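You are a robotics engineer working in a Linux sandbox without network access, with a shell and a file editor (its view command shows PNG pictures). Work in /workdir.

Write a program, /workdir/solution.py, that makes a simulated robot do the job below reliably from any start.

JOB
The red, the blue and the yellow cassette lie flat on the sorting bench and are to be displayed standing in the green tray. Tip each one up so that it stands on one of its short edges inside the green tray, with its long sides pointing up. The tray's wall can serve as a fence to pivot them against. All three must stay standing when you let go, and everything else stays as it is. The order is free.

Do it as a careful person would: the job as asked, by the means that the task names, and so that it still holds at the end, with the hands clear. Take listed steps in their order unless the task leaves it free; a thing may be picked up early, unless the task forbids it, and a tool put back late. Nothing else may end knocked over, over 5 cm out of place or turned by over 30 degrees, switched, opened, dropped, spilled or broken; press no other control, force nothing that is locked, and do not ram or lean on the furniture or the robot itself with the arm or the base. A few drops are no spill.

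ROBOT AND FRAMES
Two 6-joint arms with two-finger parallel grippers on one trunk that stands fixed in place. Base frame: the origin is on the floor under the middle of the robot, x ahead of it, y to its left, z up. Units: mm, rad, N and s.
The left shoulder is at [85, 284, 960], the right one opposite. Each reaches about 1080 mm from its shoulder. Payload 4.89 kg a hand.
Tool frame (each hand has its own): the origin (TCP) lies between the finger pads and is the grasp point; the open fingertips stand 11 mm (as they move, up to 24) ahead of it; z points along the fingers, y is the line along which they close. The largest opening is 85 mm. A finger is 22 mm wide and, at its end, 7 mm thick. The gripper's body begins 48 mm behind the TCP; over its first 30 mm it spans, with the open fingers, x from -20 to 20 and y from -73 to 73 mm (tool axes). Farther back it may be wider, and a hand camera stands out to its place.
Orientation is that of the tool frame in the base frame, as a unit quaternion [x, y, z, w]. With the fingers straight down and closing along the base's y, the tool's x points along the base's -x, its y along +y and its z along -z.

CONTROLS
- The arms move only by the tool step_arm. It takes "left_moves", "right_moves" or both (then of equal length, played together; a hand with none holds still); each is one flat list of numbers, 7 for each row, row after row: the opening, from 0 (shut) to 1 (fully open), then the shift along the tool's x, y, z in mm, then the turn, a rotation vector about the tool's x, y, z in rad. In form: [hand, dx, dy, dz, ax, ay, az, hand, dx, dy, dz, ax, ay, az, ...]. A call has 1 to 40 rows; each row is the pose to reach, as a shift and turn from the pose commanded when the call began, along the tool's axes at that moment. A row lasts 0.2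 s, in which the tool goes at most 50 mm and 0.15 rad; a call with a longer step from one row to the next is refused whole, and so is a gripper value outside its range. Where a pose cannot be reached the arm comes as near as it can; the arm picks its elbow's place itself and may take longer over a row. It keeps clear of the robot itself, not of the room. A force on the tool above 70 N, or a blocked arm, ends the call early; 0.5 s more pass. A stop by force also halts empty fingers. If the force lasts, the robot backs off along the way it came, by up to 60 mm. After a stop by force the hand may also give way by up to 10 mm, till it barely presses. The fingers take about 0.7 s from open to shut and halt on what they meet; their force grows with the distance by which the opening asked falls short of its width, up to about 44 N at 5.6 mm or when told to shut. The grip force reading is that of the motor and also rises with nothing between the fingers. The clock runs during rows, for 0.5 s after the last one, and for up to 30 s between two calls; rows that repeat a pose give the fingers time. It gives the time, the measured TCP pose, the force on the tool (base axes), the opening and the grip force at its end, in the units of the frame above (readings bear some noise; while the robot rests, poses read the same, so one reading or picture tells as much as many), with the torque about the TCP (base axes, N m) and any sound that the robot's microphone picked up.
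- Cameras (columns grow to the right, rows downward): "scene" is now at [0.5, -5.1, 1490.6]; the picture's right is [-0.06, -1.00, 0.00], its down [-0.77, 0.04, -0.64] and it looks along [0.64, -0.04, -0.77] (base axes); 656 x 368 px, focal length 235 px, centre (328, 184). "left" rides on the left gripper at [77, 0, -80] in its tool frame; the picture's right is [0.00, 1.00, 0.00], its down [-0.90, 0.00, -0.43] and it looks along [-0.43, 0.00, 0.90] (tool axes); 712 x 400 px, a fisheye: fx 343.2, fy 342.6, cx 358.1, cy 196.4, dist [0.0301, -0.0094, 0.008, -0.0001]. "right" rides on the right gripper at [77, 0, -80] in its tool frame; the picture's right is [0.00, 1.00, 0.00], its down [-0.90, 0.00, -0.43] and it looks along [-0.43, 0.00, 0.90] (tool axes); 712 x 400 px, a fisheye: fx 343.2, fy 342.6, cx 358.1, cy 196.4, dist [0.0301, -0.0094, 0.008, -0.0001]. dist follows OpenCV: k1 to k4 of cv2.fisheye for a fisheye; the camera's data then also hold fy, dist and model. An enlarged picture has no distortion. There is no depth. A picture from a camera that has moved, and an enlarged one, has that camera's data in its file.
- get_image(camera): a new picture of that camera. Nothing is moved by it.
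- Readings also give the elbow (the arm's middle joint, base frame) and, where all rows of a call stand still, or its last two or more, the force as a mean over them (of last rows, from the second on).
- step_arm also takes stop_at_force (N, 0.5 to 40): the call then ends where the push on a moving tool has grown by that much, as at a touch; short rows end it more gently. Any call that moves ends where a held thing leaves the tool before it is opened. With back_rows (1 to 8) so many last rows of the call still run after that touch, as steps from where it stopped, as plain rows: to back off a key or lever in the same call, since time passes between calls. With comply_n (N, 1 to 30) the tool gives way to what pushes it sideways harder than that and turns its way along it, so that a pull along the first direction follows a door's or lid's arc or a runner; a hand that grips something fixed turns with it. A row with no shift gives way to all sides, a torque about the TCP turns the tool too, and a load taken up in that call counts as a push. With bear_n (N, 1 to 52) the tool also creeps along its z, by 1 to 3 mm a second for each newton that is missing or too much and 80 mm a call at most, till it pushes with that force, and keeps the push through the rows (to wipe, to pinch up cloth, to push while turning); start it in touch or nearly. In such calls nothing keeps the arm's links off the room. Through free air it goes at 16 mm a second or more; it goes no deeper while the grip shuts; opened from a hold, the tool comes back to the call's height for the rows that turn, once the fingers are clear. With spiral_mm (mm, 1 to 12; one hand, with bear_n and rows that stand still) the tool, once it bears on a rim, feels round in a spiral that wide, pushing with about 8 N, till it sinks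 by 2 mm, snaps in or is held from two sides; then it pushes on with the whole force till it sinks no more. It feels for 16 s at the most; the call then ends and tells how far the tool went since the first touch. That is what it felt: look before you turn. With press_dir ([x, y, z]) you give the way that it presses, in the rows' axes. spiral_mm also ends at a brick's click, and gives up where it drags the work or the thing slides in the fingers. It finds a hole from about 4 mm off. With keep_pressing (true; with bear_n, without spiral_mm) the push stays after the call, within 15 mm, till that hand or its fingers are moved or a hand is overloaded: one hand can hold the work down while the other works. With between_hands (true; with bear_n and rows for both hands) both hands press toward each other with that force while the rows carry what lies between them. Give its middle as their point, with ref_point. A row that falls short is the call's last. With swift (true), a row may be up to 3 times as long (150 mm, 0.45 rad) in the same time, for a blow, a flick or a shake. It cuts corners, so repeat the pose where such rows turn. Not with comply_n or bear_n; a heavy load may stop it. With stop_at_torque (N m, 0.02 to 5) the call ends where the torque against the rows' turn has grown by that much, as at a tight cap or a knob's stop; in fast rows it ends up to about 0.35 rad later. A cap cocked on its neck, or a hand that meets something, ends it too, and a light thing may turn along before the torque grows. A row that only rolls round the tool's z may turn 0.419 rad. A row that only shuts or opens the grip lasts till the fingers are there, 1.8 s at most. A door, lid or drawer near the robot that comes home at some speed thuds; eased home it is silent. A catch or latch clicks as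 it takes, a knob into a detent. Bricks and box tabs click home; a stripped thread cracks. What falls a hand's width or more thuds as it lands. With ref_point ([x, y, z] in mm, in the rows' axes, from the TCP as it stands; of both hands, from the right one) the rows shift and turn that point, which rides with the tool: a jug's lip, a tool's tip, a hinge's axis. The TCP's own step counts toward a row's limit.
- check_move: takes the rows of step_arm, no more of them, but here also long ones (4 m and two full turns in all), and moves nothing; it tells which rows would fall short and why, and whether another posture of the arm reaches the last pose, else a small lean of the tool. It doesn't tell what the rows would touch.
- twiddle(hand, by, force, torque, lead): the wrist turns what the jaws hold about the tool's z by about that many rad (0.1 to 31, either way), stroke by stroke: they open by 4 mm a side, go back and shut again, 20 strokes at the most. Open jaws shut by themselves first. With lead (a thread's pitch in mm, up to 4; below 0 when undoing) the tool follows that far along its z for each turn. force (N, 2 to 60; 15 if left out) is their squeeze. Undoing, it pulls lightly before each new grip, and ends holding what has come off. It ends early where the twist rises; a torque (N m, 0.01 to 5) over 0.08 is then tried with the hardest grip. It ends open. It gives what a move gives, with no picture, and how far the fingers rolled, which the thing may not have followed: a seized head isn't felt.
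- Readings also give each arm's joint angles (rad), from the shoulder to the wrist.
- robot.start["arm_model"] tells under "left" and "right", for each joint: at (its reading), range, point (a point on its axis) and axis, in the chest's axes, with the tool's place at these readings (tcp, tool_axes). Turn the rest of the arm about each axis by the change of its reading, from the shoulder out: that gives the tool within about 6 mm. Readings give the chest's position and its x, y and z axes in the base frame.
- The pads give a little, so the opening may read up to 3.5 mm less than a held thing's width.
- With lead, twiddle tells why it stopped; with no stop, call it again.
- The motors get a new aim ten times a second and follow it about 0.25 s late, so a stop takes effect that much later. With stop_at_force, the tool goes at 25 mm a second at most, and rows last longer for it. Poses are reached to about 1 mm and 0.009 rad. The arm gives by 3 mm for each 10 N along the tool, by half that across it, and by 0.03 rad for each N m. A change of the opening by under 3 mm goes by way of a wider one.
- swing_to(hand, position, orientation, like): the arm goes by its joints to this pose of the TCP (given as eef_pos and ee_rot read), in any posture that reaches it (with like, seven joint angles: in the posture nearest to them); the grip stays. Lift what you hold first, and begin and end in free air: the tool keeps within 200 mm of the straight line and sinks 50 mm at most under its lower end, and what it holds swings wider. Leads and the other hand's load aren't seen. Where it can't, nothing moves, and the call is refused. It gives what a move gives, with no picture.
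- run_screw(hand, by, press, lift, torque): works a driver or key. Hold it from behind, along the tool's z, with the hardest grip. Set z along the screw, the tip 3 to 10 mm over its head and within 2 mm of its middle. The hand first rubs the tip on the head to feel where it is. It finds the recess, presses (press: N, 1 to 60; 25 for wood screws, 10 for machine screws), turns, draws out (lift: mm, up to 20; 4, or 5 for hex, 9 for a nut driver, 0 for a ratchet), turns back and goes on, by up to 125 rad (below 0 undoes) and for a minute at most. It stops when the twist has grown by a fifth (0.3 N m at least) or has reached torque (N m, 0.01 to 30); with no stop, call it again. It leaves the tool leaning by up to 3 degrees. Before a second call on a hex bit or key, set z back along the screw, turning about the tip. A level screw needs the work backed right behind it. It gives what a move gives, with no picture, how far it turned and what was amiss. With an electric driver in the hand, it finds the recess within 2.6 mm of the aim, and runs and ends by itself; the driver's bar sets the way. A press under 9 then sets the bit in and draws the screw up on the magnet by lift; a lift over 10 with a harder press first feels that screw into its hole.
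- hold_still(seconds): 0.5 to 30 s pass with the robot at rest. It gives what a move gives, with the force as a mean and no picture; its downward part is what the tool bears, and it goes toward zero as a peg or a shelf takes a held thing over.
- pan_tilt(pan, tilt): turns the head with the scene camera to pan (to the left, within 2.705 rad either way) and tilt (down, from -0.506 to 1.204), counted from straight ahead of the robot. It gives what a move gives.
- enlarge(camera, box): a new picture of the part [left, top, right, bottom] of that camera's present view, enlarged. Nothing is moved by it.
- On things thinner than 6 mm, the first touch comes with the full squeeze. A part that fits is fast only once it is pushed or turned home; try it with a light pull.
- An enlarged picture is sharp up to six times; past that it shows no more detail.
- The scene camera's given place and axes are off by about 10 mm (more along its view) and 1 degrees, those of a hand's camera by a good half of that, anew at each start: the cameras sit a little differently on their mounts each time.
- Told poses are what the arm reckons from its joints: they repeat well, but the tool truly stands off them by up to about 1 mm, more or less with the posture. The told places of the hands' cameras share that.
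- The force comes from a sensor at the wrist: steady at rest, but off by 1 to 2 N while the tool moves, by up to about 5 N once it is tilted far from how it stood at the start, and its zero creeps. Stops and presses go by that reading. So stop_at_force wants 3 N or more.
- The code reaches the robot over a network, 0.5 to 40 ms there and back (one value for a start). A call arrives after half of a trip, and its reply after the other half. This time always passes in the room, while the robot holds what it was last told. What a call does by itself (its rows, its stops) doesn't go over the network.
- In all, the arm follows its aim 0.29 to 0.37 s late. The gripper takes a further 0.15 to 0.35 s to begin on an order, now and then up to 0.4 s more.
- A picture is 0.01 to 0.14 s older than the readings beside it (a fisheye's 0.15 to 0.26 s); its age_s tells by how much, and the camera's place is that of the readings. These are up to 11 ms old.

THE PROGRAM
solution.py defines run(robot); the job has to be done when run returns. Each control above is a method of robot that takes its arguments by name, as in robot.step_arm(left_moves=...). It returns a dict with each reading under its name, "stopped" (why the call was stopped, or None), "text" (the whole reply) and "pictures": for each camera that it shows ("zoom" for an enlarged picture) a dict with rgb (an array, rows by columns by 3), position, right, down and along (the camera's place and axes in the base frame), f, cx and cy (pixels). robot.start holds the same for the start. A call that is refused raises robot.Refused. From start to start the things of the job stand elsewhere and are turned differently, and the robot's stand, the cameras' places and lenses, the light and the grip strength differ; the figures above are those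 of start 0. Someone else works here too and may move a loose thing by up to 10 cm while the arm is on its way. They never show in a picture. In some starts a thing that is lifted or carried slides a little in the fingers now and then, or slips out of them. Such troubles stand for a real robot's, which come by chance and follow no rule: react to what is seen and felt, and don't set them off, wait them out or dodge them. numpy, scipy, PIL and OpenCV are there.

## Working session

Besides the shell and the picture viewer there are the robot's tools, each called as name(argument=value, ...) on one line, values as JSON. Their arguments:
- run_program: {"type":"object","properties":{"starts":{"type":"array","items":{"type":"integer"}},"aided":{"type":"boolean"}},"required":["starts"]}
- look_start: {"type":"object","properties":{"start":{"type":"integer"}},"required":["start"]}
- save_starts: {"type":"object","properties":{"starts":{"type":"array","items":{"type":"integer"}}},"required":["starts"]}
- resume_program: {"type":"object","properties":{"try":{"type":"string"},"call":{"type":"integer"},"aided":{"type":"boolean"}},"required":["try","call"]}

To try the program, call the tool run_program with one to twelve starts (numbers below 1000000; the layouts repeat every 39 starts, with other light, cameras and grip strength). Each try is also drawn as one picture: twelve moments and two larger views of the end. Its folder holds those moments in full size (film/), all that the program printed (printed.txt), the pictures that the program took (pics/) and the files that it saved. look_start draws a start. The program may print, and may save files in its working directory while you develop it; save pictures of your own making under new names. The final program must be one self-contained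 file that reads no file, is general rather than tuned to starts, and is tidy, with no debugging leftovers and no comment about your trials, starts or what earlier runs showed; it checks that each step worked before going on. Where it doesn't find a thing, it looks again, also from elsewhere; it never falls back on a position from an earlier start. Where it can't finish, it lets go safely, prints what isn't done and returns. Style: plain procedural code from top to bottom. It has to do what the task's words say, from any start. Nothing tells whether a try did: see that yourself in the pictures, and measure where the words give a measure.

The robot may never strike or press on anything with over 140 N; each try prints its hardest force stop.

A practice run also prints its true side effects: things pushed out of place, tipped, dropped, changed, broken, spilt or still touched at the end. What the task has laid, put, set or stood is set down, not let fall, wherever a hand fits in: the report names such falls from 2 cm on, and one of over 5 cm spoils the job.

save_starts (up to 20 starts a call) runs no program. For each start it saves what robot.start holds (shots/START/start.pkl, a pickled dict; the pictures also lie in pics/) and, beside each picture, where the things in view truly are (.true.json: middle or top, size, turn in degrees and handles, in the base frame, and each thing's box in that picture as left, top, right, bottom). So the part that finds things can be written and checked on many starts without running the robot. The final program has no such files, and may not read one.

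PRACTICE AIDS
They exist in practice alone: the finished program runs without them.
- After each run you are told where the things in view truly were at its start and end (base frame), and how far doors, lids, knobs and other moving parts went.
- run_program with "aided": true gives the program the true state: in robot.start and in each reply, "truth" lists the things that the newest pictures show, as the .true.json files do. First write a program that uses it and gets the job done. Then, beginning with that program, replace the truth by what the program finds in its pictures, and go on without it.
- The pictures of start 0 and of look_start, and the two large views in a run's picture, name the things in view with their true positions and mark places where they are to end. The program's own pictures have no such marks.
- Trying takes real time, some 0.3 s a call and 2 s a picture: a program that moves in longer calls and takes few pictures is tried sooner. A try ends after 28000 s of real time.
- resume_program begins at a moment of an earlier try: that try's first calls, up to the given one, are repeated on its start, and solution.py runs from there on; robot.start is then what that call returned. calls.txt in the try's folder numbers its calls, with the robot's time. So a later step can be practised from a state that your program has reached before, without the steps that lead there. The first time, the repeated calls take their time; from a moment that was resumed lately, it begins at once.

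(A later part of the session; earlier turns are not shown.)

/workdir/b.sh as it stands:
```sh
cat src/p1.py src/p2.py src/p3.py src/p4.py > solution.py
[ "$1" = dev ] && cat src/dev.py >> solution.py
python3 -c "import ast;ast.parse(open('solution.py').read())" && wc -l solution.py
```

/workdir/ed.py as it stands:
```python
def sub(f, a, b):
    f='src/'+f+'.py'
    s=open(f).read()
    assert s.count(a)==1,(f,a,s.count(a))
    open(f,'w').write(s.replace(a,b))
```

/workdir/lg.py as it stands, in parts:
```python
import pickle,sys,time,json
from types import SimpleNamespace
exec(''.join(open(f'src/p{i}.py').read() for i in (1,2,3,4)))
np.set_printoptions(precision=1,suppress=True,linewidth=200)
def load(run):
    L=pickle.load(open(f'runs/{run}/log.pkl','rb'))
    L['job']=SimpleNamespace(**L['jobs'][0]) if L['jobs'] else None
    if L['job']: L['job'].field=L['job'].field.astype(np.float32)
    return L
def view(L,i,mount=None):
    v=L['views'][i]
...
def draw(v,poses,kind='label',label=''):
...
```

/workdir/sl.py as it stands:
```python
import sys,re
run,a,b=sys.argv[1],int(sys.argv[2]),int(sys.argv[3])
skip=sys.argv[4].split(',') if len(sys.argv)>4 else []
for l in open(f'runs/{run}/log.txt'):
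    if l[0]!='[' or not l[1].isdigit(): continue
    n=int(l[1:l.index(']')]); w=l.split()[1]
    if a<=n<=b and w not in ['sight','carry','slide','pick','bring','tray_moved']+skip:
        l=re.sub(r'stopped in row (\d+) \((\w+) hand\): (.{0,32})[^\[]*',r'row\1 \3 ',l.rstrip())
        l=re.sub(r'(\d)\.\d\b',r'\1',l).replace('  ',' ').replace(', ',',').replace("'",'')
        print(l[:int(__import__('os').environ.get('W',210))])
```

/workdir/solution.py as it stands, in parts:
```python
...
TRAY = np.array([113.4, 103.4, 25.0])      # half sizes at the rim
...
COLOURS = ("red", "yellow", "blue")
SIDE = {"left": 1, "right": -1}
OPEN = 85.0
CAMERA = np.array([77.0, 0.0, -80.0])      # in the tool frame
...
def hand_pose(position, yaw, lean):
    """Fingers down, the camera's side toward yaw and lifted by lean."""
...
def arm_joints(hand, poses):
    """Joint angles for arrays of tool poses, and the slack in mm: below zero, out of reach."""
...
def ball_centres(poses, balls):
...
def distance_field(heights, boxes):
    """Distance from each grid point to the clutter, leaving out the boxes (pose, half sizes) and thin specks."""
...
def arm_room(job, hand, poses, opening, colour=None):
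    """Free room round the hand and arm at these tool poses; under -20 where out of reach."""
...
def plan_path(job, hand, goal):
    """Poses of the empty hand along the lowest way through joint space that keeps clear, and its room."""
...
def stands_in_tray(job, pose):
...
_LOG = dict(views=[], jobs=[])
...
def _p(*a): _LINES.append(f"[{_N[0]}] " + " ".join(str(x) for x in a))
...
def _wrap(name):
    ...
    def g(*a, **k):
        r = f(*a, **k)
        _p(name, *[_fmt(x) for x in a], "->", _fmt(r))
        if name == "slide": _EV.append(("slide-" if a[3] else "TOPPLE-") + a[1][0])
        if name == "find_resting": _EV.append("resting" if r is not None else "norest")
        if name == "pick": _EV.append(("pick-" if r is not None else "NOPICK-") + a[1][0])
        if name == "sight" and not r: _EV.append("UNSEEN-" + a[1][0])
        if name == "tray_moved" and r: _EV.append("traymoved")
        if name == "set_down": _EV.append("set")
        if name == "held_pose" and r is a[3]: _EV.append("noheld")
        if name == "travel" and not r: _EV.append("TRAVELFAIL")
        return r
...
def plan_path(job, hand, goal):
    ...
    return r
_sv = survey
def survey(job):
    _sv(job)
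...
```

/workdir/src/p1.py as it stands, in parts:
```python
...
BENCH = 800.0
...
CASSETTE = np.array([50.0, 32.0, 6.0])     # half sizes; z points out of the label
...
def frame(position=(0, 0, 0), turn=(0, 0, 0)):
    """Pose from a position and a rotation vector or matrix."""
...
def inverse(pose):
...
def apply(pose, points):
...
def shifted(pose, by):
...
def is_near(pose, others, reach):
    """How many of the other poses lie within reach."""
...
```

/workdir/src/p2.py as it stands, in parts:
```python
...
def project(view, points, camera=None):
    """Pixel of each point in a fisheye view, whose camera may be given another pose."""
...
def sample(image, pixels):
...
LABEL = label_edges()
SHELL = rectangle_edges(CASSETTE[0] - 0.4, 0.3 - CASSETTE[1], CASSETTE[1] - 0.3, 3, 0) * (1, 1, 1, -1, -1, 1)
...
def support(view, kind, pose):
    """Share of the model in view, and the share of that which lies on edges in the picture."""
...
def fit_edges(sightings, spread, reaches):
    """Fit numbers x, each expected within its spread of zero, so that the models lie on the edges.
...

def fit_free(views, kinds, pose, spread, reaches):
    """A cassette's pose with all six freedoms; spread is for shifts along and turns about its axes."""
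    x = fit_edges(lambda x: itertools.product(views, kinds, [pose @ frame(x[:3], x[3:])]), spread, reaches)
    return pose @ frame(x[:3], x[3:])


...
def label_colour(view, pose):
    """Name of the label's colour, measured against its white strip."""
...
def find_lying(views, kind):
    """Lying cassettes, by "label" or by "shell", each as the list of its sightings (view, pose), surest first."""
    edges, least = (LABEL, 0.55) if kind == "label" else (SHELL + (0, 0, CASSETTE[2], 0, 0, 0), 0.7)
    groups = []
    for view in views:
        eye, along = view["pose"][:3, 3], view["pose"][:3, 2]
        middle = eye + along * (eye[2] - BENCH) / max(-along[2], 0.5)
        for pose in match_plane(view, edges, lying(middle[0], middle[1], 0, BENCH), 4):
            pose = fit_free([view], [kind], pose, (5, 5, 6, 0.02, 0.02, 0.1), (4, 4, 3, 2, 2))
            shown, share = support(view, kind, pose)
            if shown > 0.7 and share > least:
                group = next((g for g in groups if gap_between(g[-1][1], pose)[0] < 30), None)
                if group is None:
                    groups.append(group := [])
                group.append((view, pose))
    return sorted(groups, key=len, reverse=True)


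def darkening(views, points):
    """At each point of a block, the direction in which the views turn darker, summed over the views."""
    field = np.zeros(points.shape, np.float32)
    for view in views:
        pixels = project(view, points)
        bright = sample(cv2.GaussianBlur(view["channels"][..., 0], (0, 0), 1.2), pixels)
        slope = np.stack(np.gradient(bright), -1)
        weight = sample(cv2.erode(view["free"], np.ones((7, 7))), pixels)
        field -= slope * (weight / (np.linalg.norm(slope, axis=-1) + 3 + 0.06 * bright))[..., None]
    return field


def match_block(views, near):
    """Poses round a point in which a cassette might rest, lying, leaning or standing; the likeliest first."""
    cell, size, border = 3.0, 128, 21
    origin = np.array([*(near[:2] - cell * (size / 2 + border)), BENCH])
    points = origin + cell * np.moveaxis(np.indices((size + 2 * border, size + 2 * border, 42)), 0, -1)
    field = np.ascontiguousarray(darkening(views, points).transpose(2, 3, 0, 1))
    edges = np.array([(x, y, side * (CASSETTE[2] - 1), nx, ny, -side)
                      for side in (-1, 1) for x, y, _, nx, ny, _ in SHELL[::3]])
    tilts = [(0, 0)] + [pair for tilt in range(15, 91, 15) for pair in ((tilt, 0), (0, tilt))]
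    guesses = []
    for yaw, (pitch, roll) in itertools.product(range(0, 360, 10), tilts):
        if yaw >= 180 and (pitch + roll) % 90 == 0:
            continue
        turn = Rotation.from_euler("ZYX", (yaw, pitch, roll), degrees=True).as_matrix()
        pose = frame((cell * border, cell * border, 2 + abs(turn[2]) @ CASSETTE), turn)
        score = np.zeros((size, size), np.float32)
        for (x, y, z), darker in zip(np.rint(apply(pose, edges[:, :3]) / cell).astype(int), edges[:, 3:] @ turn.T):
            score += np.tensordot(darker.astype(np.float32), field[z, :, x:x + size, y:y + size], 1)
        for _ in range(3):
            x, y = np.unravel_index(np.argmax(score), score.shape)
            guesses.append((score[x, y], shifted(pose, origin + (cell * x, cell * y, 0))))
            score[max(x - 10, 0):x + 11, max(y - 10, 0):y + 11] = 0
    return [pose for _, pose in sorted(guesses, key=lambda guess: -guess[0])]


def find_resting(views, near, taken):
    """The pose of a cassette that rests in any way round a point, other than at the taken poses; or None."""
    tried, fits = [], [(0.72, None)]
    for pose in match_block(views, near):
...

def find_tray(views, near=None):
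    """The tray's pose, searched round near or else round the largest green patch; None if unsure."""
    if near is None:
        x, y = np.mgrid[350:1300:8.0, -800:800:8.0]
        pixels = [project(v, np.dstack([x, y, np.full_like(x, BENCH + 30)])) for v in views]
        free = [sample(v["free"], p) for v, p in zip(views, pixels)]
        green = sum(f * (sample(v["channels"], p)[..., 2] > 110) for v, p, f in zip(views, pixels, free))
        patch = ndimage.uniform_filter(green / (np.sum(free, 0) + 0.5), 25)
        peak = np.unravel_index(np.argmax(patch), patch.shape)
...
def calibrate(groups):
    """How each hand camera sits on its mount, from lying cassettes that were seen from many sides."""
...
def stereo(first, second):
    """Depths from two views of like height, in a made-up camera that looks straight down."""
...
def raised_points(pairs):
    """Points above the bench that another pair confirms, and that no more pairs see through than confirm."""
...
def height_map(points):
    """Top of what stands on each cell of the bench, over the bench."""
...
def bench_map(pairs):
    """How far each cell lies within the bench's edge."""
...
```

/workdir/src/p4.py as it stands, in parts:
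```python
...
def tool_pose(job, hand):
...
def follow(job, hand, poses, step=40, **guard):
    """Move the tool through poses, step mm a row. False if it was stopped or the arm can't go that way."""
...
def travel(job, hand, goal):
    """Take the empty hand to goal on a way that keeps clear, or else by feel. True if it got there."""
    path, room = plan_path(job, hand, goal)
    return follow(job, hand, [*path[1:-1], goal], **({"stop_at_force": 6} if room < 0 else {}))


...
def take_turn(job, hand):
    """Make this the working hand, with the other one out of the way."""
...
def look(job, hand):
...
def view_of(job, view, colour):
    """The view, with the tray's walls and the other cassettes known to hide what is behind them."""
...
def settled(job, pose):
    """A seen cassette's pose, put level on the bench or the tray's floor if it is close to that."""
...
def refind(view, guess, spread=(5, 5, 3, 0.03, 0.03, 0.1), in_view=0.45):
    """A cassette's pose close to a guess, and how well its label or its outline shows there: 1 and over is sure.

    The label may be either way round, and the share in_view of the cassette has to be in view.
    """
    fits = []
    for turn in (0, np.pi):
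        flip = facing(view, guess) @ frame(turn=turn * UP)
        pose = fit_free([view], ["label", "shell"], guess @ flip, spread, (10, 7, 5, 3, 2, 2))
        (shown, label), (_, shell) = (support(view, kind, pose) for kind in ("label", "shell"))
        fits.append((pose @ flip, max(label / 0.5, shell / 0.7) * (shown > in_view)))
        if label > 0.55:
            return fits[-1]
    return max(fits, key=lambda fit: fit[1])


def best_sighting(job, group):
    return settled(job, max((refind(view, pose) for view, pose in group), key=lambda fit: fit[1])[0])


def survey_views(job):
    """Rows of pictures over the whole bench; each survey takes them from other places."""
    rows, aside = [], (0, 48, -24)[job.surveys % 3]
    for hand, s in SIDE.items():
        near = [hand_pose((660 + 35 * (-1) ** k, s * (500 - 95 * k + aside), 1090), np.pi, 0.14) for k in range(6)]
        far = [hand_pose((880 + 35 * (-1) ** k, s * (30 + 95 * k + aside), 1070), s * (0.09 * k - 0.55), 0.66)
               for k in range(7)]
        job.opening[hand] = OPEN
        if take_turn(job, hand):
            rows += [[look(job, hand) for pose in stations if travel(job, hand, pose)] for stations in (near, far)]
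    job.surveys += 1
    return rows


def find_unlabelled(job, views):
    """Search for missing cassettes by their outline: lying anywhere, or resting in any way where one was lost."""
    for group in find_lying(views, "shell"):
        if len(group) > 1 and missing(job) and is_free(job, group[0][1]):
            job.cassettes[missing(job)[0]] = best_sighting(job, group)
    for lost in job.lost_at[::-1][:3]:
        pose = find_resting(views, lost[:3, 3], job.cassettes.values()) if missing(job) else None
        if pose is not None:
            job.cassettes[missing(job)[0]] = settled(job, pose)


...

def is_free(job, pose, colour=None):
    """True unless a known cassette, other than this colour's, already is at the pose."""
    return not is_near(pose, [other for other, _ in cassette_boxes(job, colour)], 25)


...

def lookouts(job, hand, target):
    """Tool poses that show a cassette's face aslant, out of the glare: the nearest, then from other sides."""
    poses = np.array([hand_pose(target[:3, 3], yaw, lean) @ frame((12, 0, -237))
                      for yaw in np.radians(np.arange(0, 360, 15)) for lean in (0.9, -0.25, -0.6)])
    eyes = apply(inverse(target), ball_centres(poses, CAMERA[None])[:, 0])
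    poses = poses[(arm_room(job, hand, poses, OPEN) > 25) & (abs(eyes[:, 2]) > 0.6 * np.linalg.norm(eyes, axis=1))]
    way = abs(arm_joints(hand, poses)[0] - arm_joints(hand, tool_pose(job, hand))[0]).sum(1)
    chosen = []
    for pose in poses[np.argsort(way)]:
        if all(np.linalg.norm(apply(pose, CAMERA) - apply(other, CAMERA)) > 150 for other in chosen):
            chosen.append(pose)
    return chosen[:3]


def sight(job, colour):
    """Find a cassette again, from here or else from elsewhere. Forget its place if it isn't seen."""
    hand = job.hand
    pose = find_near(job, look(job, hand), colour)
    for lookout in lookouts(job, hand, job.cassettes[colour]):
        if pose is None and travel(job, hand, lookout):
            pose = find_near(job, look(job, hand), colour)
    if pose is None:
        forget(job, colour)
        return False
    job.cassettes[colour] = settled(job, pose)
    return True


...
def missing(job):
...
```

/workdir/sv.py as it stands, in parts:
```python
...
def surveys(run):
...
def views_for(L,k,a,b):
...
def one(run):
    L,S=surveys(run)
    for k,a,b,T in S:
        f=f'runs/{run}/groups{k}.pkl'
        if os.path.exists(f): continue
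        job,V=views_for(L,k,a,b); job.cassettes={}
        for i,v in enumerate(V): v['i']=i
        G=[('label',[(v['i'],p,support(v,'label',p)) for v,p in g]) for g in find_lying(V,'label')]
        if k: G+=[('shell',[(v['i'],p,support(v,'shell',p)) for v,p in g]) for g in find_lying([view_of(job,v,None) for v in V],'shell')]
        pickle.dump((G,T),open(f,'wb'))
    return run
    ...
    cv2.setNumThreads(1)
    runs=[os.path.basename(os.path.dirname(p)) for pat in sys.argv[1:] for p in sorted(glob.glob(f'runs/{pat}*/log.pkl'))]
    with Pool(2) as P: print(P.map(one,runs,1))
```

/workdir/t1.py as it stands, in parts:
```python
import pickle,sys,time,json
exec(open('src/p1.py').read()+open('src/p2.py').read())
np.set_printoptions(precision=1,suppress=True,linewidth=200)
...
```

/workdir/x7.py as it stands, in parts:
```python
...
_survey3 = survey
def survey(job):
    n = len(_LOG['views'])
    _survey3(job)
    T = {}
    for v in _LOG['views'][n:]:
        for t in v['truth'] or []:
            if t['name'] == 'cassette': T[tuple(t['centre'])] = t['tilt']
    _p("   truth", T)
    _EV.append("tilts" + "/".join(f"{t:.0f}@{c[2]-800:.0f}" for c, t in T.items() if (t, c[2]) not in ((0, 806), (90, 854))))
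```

View /workdir/v/a.png

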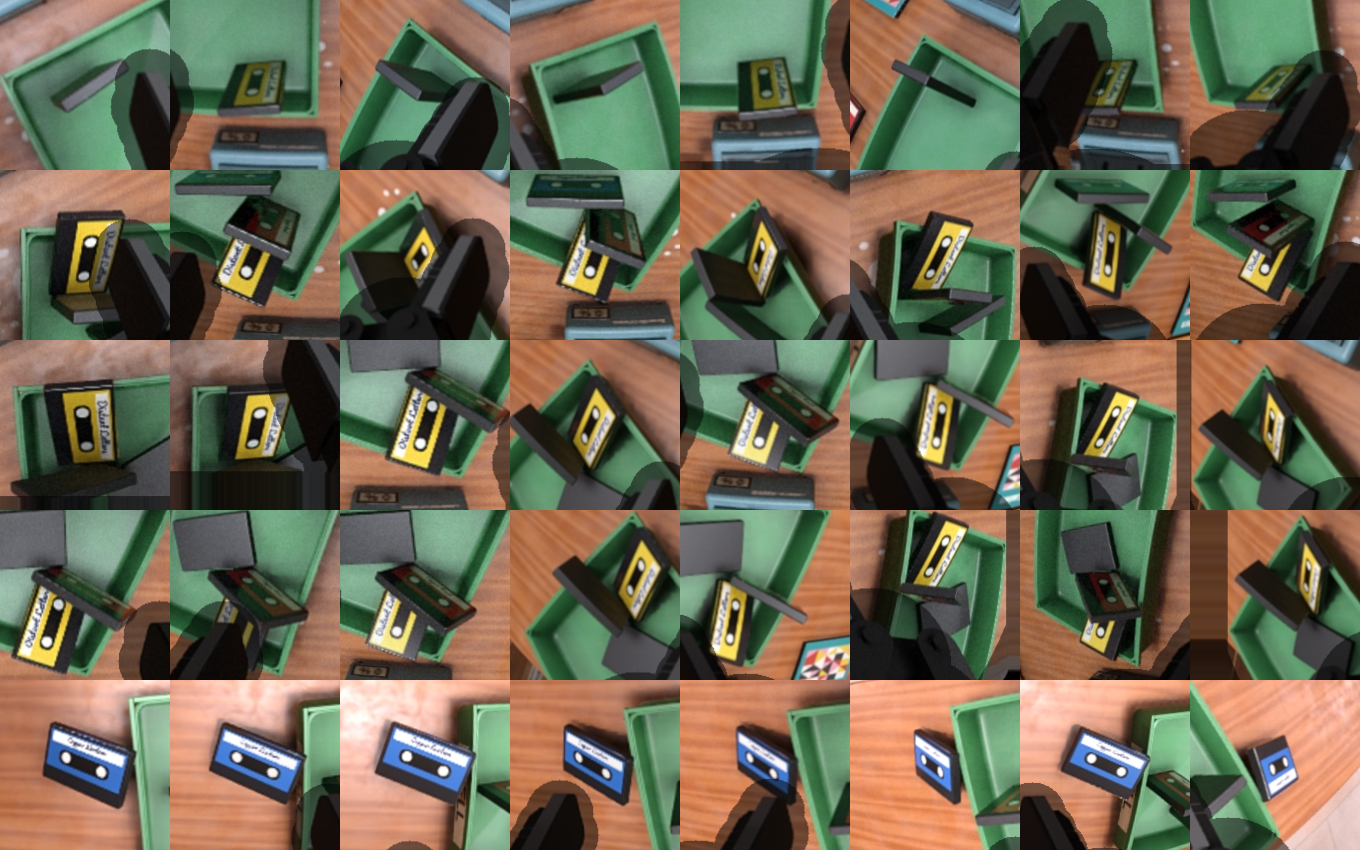

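```bash
cd /workdir && W=175 python3 sl.py 020_start17 525 590 find_near,find_resting | sed 's/look #[0-9]* \(left\|right\) <[^>]*>/look/'; echo; grep -n 'look' runs/020_start16/log.txt | sed -n "s/^[0-9]*:\(\[[0-9]*\]\).*('t', \[\([^]]*\)\].*/\1 \2/p" | awk '{k=$2$3; if(k!=p)print; p=k}';  W=175 python3 sl.py 020_start9 190 232 find_near,find_resting,approach,look
```

```text
[565] survey {yellow: <995,403,806 yaw87 xz0 zz1.00>,red: <980,150,806 yaw92 xz0 zz1.00>,blue: <724,62,835 yaw90 xz0 zz-0.02>} <713,85,825 yaw155 xz0 zz1.00> [array([1,5,4]),a
[565]  truth {(763,102,854): 90,(725,61,836): 90,(808,84,840): 40}
[565] plan_grasp blue -> (left,<709,91,836 yaw-135 xz0 zz-0.02>,-20)
[565] plan_topple blue -> (left,0,arr(2,4,4),<684,62,810 yaw90 xz0 zz1.00>)
[574] look 0 [(c,[763,102,854],147,90),(c,[725,61,836],90,90),(c,[808,84,840],155,40),(t,[714,84,825],-25,0)]
[574] approach left blue <718,62,893 yaw0 xz-8 zz-0.99> -> <717,60,892 yaw0 xz-6 zz-0.99>
[578]  stop t=618 row9 the force on the tool changed by [717,60,892] [-0,0,0] 0
[583] look 0 [(c,[763,102,854],145,90),(c,[703,61,810],91,180),(c,[808,84,840],155,39),(t,[714,84,825],-25,0)]
[583] plan_grasp blue -> (left,<705,84,826 yaw-89 xz30 zz-0.87>,21)
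[588] look 85 [(c,[769,143,854],155,91),(c,[708,72,810],92,180),(c,[807,102,838],156,36),(t,[718,95,825],-24,0)]
[588] approach left blue <705,84,826 yaw-89 xz30 zz-0.87> -> None
[588] plan_grasp blue -> (left,<708,94,826 yaw-88 xz25 zz-0.91>,23)

[91] 755.0, 79.0, 825.0
[922] 739.0, 68.0, 825.0
[208] survey {red: <813,402,806 yaw159 xz0 zz1.00>,yellow: <862,-62,810 yaw-0 xz0 zz1.00>,blue: <815,-311,806 yaw-132 xz0 zz1.00>} <833,-28,825 yaw88 xz0 zz1.00> [array([ 2,-1
[208]  truth {(810,399,806): 0,(815,-315,806): 0,(862,-63,810): 0}
[208] plan_grasp yellow -> (right,<841,-62,826 yaw-0 xz25 zz-0.91>,1)
[208] plan_slide yellow -> (right,70,arr(9,4,4),<812,-62,810 yaw60 xz0 zz1.00>)
[215]  stop t=216 row9 the force on the tool changed by [863,-60,835] [1,0,1] 70
[222] plan_grasp yellow -> (right,<808,-72,826 yaw58 xz25 zz-0.91>,1)
[222] plan_slide yellow -> (left,70,arr(9,4,4),<815,-11,810 yaw118 xz0 zz1.00>)
[231]  stop t=241 row10 the force on the tool changed by [812,-59,833] [0,1,0] 70
```

```bash
cd /workdir && python3 - <<'E'
from ed import sub
s=open('src/p2.py').read()
a=s.index('def darkening'); b=s.index('def find_tray')
s=s[:a]+'''def darkening(views, points):
    """At each point of a block, the direction in which the views turn darker, summed over the views."""
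    field = np.zeros(points.shape, np.float32)
    for view in views:
        pixels = np.array([project(view, layer) for layer in points], np.float32)
        bright = sample(cv2.GaussianBlur(view["channels"][..., 0], (0, 0), 1.2), pixels)
        slope = np.stack(np.gradient(bright)[::-1], -1)
        weight = sample(cv2.erode(view["free"], np.ones((7, 7))), pixels)
        field -= slope * (weight / (np.linalg.norm(slope, axis=-1) + 3 + 0.06 * bright))[..., None]
    return field


def resting_turns():
    """Orientations of a cassette, from label up to on edge, in steps of about 12 degrees."""
    for tilt in np.radians(np.arange(0, 91, 15)):
        for heading in np.linspace(0, 2 * np.pi, int(36 * np.sin(tilt)) or 1, endpoint=False):
            for spin in np.radians(np.arange(0, 360, 90 if tilt > 1.5 else 15)):
                yield Rotation.from_euler("ZYZ", (heading, tilt, spin)).as_matrix(), spin < 3.1


def match_block(views, near):
    """Poses round a point in which a cassette might lie, lean or stand, by "label" and by "shell"; the likeliest first."""
    cell, size, border = 3.0, 120, 21
    origin = np.array([*(near[:2] - cell * (size / 2 + border)), BENCH])
    points = origin + cell * np.moveaxis(np.indices((42, size + 2 * border, size + 2 * border))[::-1], 0, -1)
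    ways = np.array([way / np.linalg.norm(way) for way in itertools.product((-1, 0, 1), repeat=3) if way > (0, 0, 0)])
    fields = np.tensordot(ways.astype(np.float32), darkening(views, points), (1, 3))
    models = dict(label=LABEL[LABEL[:, 5] == 0][::2], shell=np.array(
        [(x, y, side * (CASSETTE[2] - 1), nx, ny, -side) for side in (-1, 1) for x, y, _, nx, ny, _ in SHELL[::3]]))
    guesses = dict(label=[], shell=[])
    for turn, first_half in resting_turns():
        pose = frame((cell * border, cell * border, 2 + abs(turn[2]) @ CASSETTE), turn)
        for kind in ("label", "shell")[:1 + first_half]:
            score = np.zeros((size, size), np.float32)
            cells = np.rint(apply(pose, models[kind][:, :3]) / cell).astype(int)
            shares = models[kind][:, 3:] @ turn.T @ ways.T
            for (x, y, z), way, share in zip(cells, abs(shares).argmax(1), shares):
                (np.add if share[way] > 0 else np.subtract)(score, fields[way, z, y:y + size, x:x + size], out=score)
            for _ in range(3):
                _, best, _, (x, y) = cv2.minMaxLoc(score)
                guesses[kind].append((best, shifted(pose, origin + (cell * x, cell * y, 0))))
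                cv2.circle(score, (x, y), 10, 0, -1)
    return {kind: [pose for _, pose in sorted(guesses[kind], key=lambda guess: -guess[0])] for kind in guesses}


def confirm(views, kind, pose):
    """A guessed pose fitted to all views of it, and how well its "label" or "shell" shows there: 1 and over is sure."""
    sightings = []
    for view in views:
        eye = apply(inverse(pose), view["pose"][:3, 3])
        if np.linalg.norm(eye) < min(560, 4 * abs(eye[2])) and support(view, "shell", pose)[0] > 0.4:
            sightings += [(view, "shell")] + [(view, "label")] * int(kind == "label" and eye[2] > 0)
    count, least = (2, 0.6) if kind == "label" else (3, 0.72)
    judges = [view for view, model in sightings if model == kind]
    if len(judges) < count:
        return pose, 0
    pose = fit_free(sightings, pose, (8, 8, 8, 0.15, 0.15, 0.15), (8, 8, 6, 4, 3, 2))
    rests = -8 < pose[2, 3] - abs(pose[2, :3]) @ CASSETTE - BENCH < 19
    return pose, rests * np.mean(sorted(support(view, kind, pose)[1] for view in judges)[-count:]) / least


def find_resting(views, near, taken):
    """Poses of cassettes that rest in any way round a point, other than at the taken poses; the surest first."""
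    fits = []
    for kind, guesses in match_block(views, near).items():
        tried = []
        for pose in guesses:
            if len(tried) < 16 and not is_near(pose, taken, 25) and is_near(pose, tried, 30) < 3:
                tried.append(pose)
        fits += [confirm(views, kind, pose) for pose in tried]
    return [pose for pose, surety in sorted(fits, key=lambda fit: -fit[1]) if surety >= 1]


'''+s[b:]
open('src/p2.py','w').write(s)
sub('p2','''def fit_free(views, kinds, pose, spread, reaches):
    """A cassette's pose with all six freedoms; spread is for shifts along and turns about its axes."""
    x = fit_edges(lambda x: itertools.product(views, kinds, [pose @ frame(x[:3], x[3:])]), spread, reaches)
''','''def fit_free(sightings, pose, spread, reaches):
    """A cassette's pose, in all six freedoms, from pairs (view, kind); spread is for shifts and turns in its axes."""
    x = fit_edges(lambda x: [(*sighting, pose @ frame(x[:3], x[3:])) for sighting in sightings], spread, reaches)
''')
sub('p2','fit_free([view], [kind], pose,','fit_free([(view, kind)], pose,')
sub('p4','fit_free([view], ["label", "shell"], guess','fit_free([(view, "label"), (view, "shell")], guess')
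E
cat > t28.py <<'E'
from sv import *
def cases(run):
    L,S=surveys(run); seen=set()
    for k,a,b,T in S:
        for c,t in T.items():
            if k and c not in seen and not (t['tilt']==0 and c[2]<811) and not (t['tilt']==90 and c[2]==854 and any(is_near(frame(c),[p],12) for p in L['jobs'][k]['cassettes'].values()) and run>'019'):
                seen.add(c); yield (run,k,c)
def one(case):
    run,k,c=case; L,S=surveys(run); k,a,b,T=S[k]
    job,V=views_for(L,k,a,b); job.cassettes={}
    V=[view_of(job,v,None) for v in V]
    t0=time.time(); G=match_block(V,np.array(c)+(40,-50,0.)); t1=time.time()
    s=f"{run[1:]} {k} {c} {T[c]['tilt']}".replace('.0','')
    for kind,g in G.items():
        tried=[]
        for p in g:
            if len(tried)<16 and is_near(p,tried,30)<3: tried.append(p)
        F=[confirm(V,kind,p) for p in tried]
        tr=[(f[1],i,np.linalg.norm(f[0][:3,3]-c),np.degrees(np.arccos(abs(f[0][2,2])))) for i,f in enumerate(F) if np.linalg.norm(f[0][:3,3]-c)<15]
        fa=[f[1] for f in F if min(np.linalg.norm(f[0][:3,3]-np.array(o)) for o in T)>=15]
        s+=f" | {kind[0]} "+("T %.2f #%d e%.0f t%.0f"%max(tr) if tr else '-')+f" F {max(fa,default=0):.2f}"
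    return s+f" | {t1-t0:.0f}+{time.time()-t1:.0f}s"
from multiprocessing import Pool
cv2.setNumThreads(1)
runs=[os.path.basename(os.path.dirname(p)) for pat in sys.argv[1:] for p in sorted(glob.glob(f'runs/{pat}*/log.pkl'))]
with Pool(2) as P:
    for s in P.imap(one,[c for r in runs for c in cases(r)]): print(s,flush=True)
E
OMP_NUM_THREADS=1 python3 t28.py 018 020
```

```text
18_start0 1 (744, 255, 850) 90 | l - F 0.73 | s T 1.20 #4 e2 t90 F 0.84 | 5+3s
18_start0 1 (801, -216, 850) 90 | l - F 0.76 | s T 1.23 #0 e1 t90 F 0.72 | 5+4s
18_start10 1 (789, 253, 806) 180 | l - F 0.56 | s T 1.32 #5 e1 t0 F 0.80 | 5+4s
18_start10 1 (798, -148, 854) 90 | l - F 0.71 | s T 1.15 #4 e2 t89 F 0.69 | 5+4s
18_start11 1 (716, 476, 850) 90 | l - F 0.90 | s T 1.23 #6 e2 t90 F 0.62 | 6+4s
18_start11 1 (780, 19, 850) 90 | l - F 0.70 | s T 1.32 #1 e2 t90 F 0.76 | 5+4s
18_start12 1 (677, -47, 850) 90 | l - F 1.07 | s T 1.19 #0 e3 t90 F 0.56 | 5+4s
18_start13 1 (697, 152, 810) 180 | l - F 0.41 | s T 1.26 #0 e1 t1 F 0.80 | 6+4s
18_start2 1 (808, -73, 836) 90 | l - F 0.63 | s T 0.86 #4 e7 t75 F 0.88 | 5+4s
18_start2 1 (789, -185, 858) 90 | l - F 0.75 | s - F 0.76 | 7+5s
18_start2 1 (864, -13, 850) 90 | l - F 0.69 | s T 1.04 #1 e1 t90 F 0.75 | 6+4s
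18_start7 1 (712, 242, 850) 90 | l - F 0.90 | s T 1.28 #3 e3 t89 F 0.87 | 5+3s
18_start7 1 (685, 74, 810) 180 | l - F 0.97 | s T 1.28 #3 e1 t1 F 0.87 | 5+4s
18_start9 1 (848, -66, 817) 7 | l T 1.60 #1 e1 t8 F 0.75 | s T 1.22 #4 e2 t8 F 0.65 | 6+4s
18_start9 1 (861, 19, 810) 180 | l - F 0.49 | s T 1.01 #15 e8 t2 F 0.86 | 5+5s
20_start12 1 (840, -125, 850) 90 | l - F 0.73 | s T 1.12 #0 e1 t90 F 0.60 | 6+6s
20_start12 2 (709, -95, 850) 90 | l T 1.33 #9 e2 t90 F 0.53 | s T 1.24 #2 e2 t90 F 0.66 | 5+4s
20_start14 1 (866, -17, 850) 90 | l - F 0.73 | s T 1.23 #3 e0 t90 F 0.87 | 6+4s
20_start14 4 (727, 278, 850) 90 | l - F 0.51 | s T 1.17 #5 e2 t89 F 0.74 | 5+4s
20_start16 1 (825, 113, 854) 90 | l - F 0.60 | s T 1.07 #1 e1 t89 F 0.69 | 5+6s
20_start16 4 (808, 114, 854) 90 | l - F 0.47 | s T 1.23 #0 e1 t89 F 0.72 | 6+5s
20_start16 5 (810, 132, 854) 90 | l - F 0.53 | s T 1.29 #1 e1 t89 F 0.81 | 7+7s
20_start16 5 (756, 84, 810) 180 | l - F 0.53 | s T 1.26 #11 e1 t0 F 0.81 | 7+6s
20_start16 6 (767, 114, 822) 180 | l - F 0.64 | s - F 0.70 | 6+6s
20_start16 7 (767, 138, 810) 180 | l - F 0.55 | s T 1.20 #11 e1 t3 F 0.58 | 6+5s
20_start17 2 (776, 96, 854) 90 | l - F 0.53 | s T 1.23 #1 e2 t89 F 0.93 | 7+7s
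20_start17 4 (763, 102, 854) 90 | l - F 0.67 | s T 1.00 #5 e1 t90 F 0.75 | 7+6s
20_start17 4 (725, 61, 836) 90 | l - F 0.67 | s T 1.21 #2 e1 t89 F 0.75 | 7+6s
20_start17 4 (808, 84, 840) 40 | l T 1.56 #1 e2 t39 F 0.67 | s - F 0.75 | 7+6s
20_start17 5 (766, 164, 859) 90 | l - F 0.55 | s - F 0.91 | 6+8s
20_start17 5 (721, 97, 810) 180 | l - F 0.86 | s T 1.21 #0 e2 t1 F 0.88 | 7+8s
20_start17 5 (810, 134, 835) 32 | l T 1.56 #0 e2 t31 F 1.00 | s - F 0.85 | 7+9s
20_start23 2 (751, 179, 850) 90 | l - F 0.94 | s T 1.33 #3 e2 t90 F 0.83 | 9+7s
20_start23 3 (716, -148, 831) 26 | l T 1.54 #1 e2 t27 F 0.83 | s T 1.02 #12 e2 t26 F 0.83 | 7+7s
20_start9 2 (846, -226, 806) 180 | l - F 0.91 | s T 1.33 #2 e2 t1 F 0.85 | 7+6s
20_start9 2 (889, 4, 854) 90 | l - F 0.43 | s T 1.24 #3 e1 t90 F 0.83 | 6+6s
20_start9 3 (853, 285, 850) 90 | l - F 0.78 | s T 1.25 #2 e2 t90 F 0.75 | 7+5s
```

```bash
cd /workdir && python3 - <<'E'
from ed import sub
sub('p2','(2, 0.6) if kind','(2, 0.7) if kind')
s=open('src/p4.py').read()
a=s.index('def best_sighting'); b=s.index('def survey_views')
s=s[:a]+s[b:]
a=s.index('def find_unlabelled'); b=s.index('def is_free')
s=s[:a]+'''def survey(job):
    """Look over the whole bench for the tray, the cassettes and the clutter."""
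    rows = survey_views(job)
    views = [view for row in rows for view in row]
    groups = find_lying(views, "label")
    sure = [group for group in groups[:3] if len(group) > 2]
    if len(sure) > job.calibrated_on:
        job.mount, job.calibrated_on = calibrate(sure), len(sure)
        for view in views:
            view["pose"] = view["told"] @ job.mount[view["hand"]]
    tray = find_tray(views)
    if tray is None:
        return
    job.tray = tray
    job.cassettes = {colour: pose for colour, pose in job.cassettes.items() if stands_in_tray(job, pose)}
    labelled = by_colour(job, views, groups)
    standing = [colour for colour in job.cassettes if colour not in labelled]
    job.cassettes.update(labelled)
    heights, job.bench = relief(rows)
    map_clutter(job, heights)
    for colour in standing:
        sight(job, colour)
    if missing(job):
        search(job, views)
        map_clutter(job, heights)


def by_colour(job, views, groups):
    """The poses of those sighted labels that the other views bear out, by their colour."""
    views, found = [view_of(job, view, None) for view in views], {}
    for group in groups:
        guess = max((refind(view, pose) for view, pose in group), key=lambda fit: fit[1])[0]
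        pose, surety = confirm(views, "label", guess)
        if surety >= 1:
            names = [label_colour(view, pose) for view, pose in group]
            found.setdefault(max(COLOURS, key=names.count), settled(job, pose))
    return found


def map_clutter(job, heights):
    """All that stands on the bench is clutter, but for the known things. Unless one is missing, the tray holds none."""
    known = [(job.tray, TRAY), *((pose, CASSETTE) for pose in job.cassettes.values())]
    job.field = distance_field(heights, known if missing(job) else [*known, (job.tray, TRAY + (-20, -20, 70))])


def search(job, views):
    """Search for missing cassettes: closely, in any attitude, where one was lost, then label down anywhere."""
    for lost in job.lost_at[::-1][:3]:
        if missing(job):
            views = [view_of(job, view, None) for view in views + look_around(job, lost[:2, 3])]
            adopt(job, find_resting(views, lost[:2, 3], job.cassettes.values()))
    if missing(job):
        views = [view_of(job, view, None) for view in views]
        fits = [confirm(views, "shell", group[0][1]) for group in find_lying(views, "shell")]
        adopt(job, [pose for pose, surety in fits if surety >= 1])


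def adopt(job, poses):
    """Take cassettes that were found for the missing ones."""
    for pose in poses:
        if missing(job) and is_free(job, pose):
            job.cassettes[missing(job)[0]] = settled(job, pose)


'''+s[b:]
a=s.index('def lookouts'); b=s.index('def sight(')
s=s[:a]+'''def lookouts(job, hand, target, leans, least, used=()):
    """Tool poses, well apart and the nearest first, that show a target; least is the sine of their angle to its face."""
    poses = np.array([hand_pose(target[:3, 3], yaw, lean) @ frame((12, 0, -237))
                      for yaw in np.radians(np.arange(0, 360, 15)) for lean in leans])
    eyes = apply(inverse(target), ball_centres(poses, CAMERA[None])[:, 0])
    poses = poses[(arm_room(job, hand, poses, OPEN) > 25) & (abs(eyes[:, 2]) > least * np.linalg.norm(eyes, axis=1))]
    way = abs(arm_joints(hand, poses)[0] - arm_joints(hand, tool_pose(job, hand))[0]).sum(1)
    chosen = list(used)
    for pose in poses[np.argsort(way)]:
        if not is_near(pose @ frame(CAMERA), [other @ frame(CAMERA) for other in chosen], 150):
            chosen.append(pose)
    return chosen[len(used):]


def look_around(job, spot):
    """Slanting pictures of a spot on the bench from all sides that the hands can reach."""
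    views, target = [], frame((*spot, BENCH + 40))
    for hand in sorted(SIDE, key=lambda hand: -SIDE[hand] * spot[1]):
        poses = lookouts(job, hand, target, (1.1, -0.6), 0, [view["tool"] for view in views])
        if poses and take_turn(job, hand):
            views += [look(job, hand) for pose in poses if travel(job, hand, pose)]
    return views


'''+s[b:]
open('src/p4.py','w').write(s)
sub('p4','''    for lookout in lookouts(job, hand, job.cassettes[colour]):''','''    for lookout in lookouts(job, hand, job.cassettes[colour], (0.9, -0.25, -0.6), 0.6)[:3]:''')
sub('p4','''    """Take the empty hand to goal on a way that keeps clear, or else by feel. True if it got there."""
    path, room = plan_path(job, hand, goal)
    return follow(job, hand, [*path[1:-1], goal], **({"stop_at_force": 6} if room < 0 else {}))
''','''    """Take the empty hand to goal, by feel where the way is tight and where it ends low. True if it got there."""
    path, room = plan_path(job, hand, goal)
    way = [*path[1:-1], goal]
    brisk = max((i + 1 for i, pose in enumerate(way) if room >= 0 and pose[2, 3] > BENCH + 135), default=0)
    return follow(job, hand, way[:brisk]) and follow(job, hand, way[brisk:], stop_at_force=8)
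''')
sub('p2','''    origin = np.array([*(near[:2] - cell''','''    origin = np.array([*(near - cell''')
open('src/p2.py','a').write('''

def relief(rows):
    """The height map and the bench's map from rows of views."""
    pairs = [stereo(first, second) for row in rows for first, second in zip(row, row[1:])]
    return height_map(raised_points(pairs)), bench_map(pairs)
''')
sub('dev','''"resting" if r is not None else "norest"''','''"resting%d" % len(r)''')
sub('dev','''_sv = survey
''','''_la = look_around
def look_around(job, spot):
    _LOG["surveying"] = True
    n = len(_LOG["views"])
    r = _la(job, spot)
    _p("ring views", n, len(_LOG["views"]), spot)
    _LOG["surveying"] = False
    return r
_sv = survey
''')
E
sed -i 's/np.array(c)+(40,-50,0.)/np.array(c[:2])+(40,-50.)/' t28.py
cat > t29.py <<'E'
from sv import *
def one(run):
    L,S=surveys(run); k,a,b,T=S[0]
    job=SimpleNamespace(**L['jobs'][0]); job.cassettes={}
    V=[view(L,i,np.eye(4)) for i in range(a,b)]
    groups=find_lying(V,'label'); mount=calibrate([g for g in groups[:3] if len(g)>2])
    for v in V: v['pose']=v['told']@mount[v['hand']]
    F=by_colour(job,V,groups)
    W=[view_of(job,v,None) for v in V]
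    return run[4:]+' '+str([len(g) for g in groups])+' '.join(f" {c[0]} e{min(np.linalg.norm(p[:3,3]-np.array(t)) for t in T):.1f} s{confirm(W,'label',p)[1]:.2f}" for c,p in F.items())
from multiprocessing import Pool
cv2.setNumThreads(1)
runs=[os.path.basename(os.path.dirname(p)) for pat in sys.argv[1:] for p in sorted(glob.glob(f'runs/{pat}*/log.pkl'))]
with Pool(2) as P:
    for s in P.imap(one,runs): print(s,flush=True)
E
OMP_NUM_THREADS=1 python3 t29.py 015 019 020; sh b.sh dev; (echo "SEED=0"; cat x7.py) >> solution.py
```

```text
start1 [11, 8, 6] y e0.2 s1.29  b e1.1 s1.25
start20 [7, 7, 7] r e1.9 s1.22  b e1.3 s1.29  y e1.0 s1.23
start21 [11, 8, 7] y e1.3 s1.23  b e2.0 s1.29  r e0.2 s1.27
start3 [10, 9, 9, 1] b e0.3 s1.28  y e0.2 s1.25
start4 [9, 8, 5, 1] r e0.7 s1.34  y e1.1 s1.33  b e2.0 s1.29
start5 [12, 7, 5, 2] y e1.2 s1.24  b e3.4 s1.34
start6 [12, 5, 5, 1] y e2.1 s1.23  r e1.0 s1.25  b e3.0 s1.25
start8 [10, 8, 5, 1] r e1.9 s1.34  y e1.0 s1.29  b e2.0 s1.29
start1 [10, 8, 6] y e0.3 s1.22  b e1.0 s1.29
start19 [10, 7, 7] y e1.2 s1.22  r e2.2 s1.31  b e4.0 s1.26
start22 [9, 8, 8, 1, 1] r e0.5 s1.33  b e0.4 s1.34  y e0.5 s1.24
start25 [9, 8, 6] y e0.5 s1.29  b e0.3 s1.22  r e2.1 s1.24
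start26 [10, 6, 6] b e1.1 s1.26
start30 [10, 10, 4, 1] b e1.6 s1.29  y e1.3 s1.24  r e2.3 s1.27
start31 [8, 8, 7, 2] b e1.0 s1.22  y e1.9 s1.28  r e1.5 s1.25
start32 [11, 9, 8] y e0.7 s1.21  b e2.3 s1.32  r e0.9 s1.31
start6 [13, 6, 5] y e1.9 s1.24  b e2.5 s1.28  r e1.2 s1.29
start12 [8, 7, 6, 1] y e1.8 s1.31  b e1.9 s1.25  r e2.2 s1.24
start14 [12, 10, 5, 2] y e0.6 s1.28  b e0.5 s1.27  r e2.0 s1.22
start16 [11, 9, 7] b e0.6 s1.27
start17 [10, 9, 8] y e0.4 s1.23  r e1.3 s1.29  b e1.2 s1.30
start23 [9, 7, 5, 1] y e0.9 s1.20  b e1.8 s1.30  r e0.6 s1.26
start9 [10, 6, 6] y e0.7 s1.23  r e1.8 s1.32  b e1.3 s1.31
1513 solution.py
```

```bash
cd /workdir && python3 - <<'E'
from ed import sub
sub('p4','names = [label_colour(view, pose) for view, pose in group]','names = [label_colour(view, pose) for view, _ in group]')
E
OMP_NUM_THREADS=1 python3 t29.py 015 019 020 | awk '{n=gsub(/ e[0-9]/,"&"); if(n!=3) print; else ok++} END{print ok" ok"}'; sh b.sh dev; (echo "SEED=0"; cat x7.py) >> solution.py
```

```text
23 ok
1513 solution.py
```

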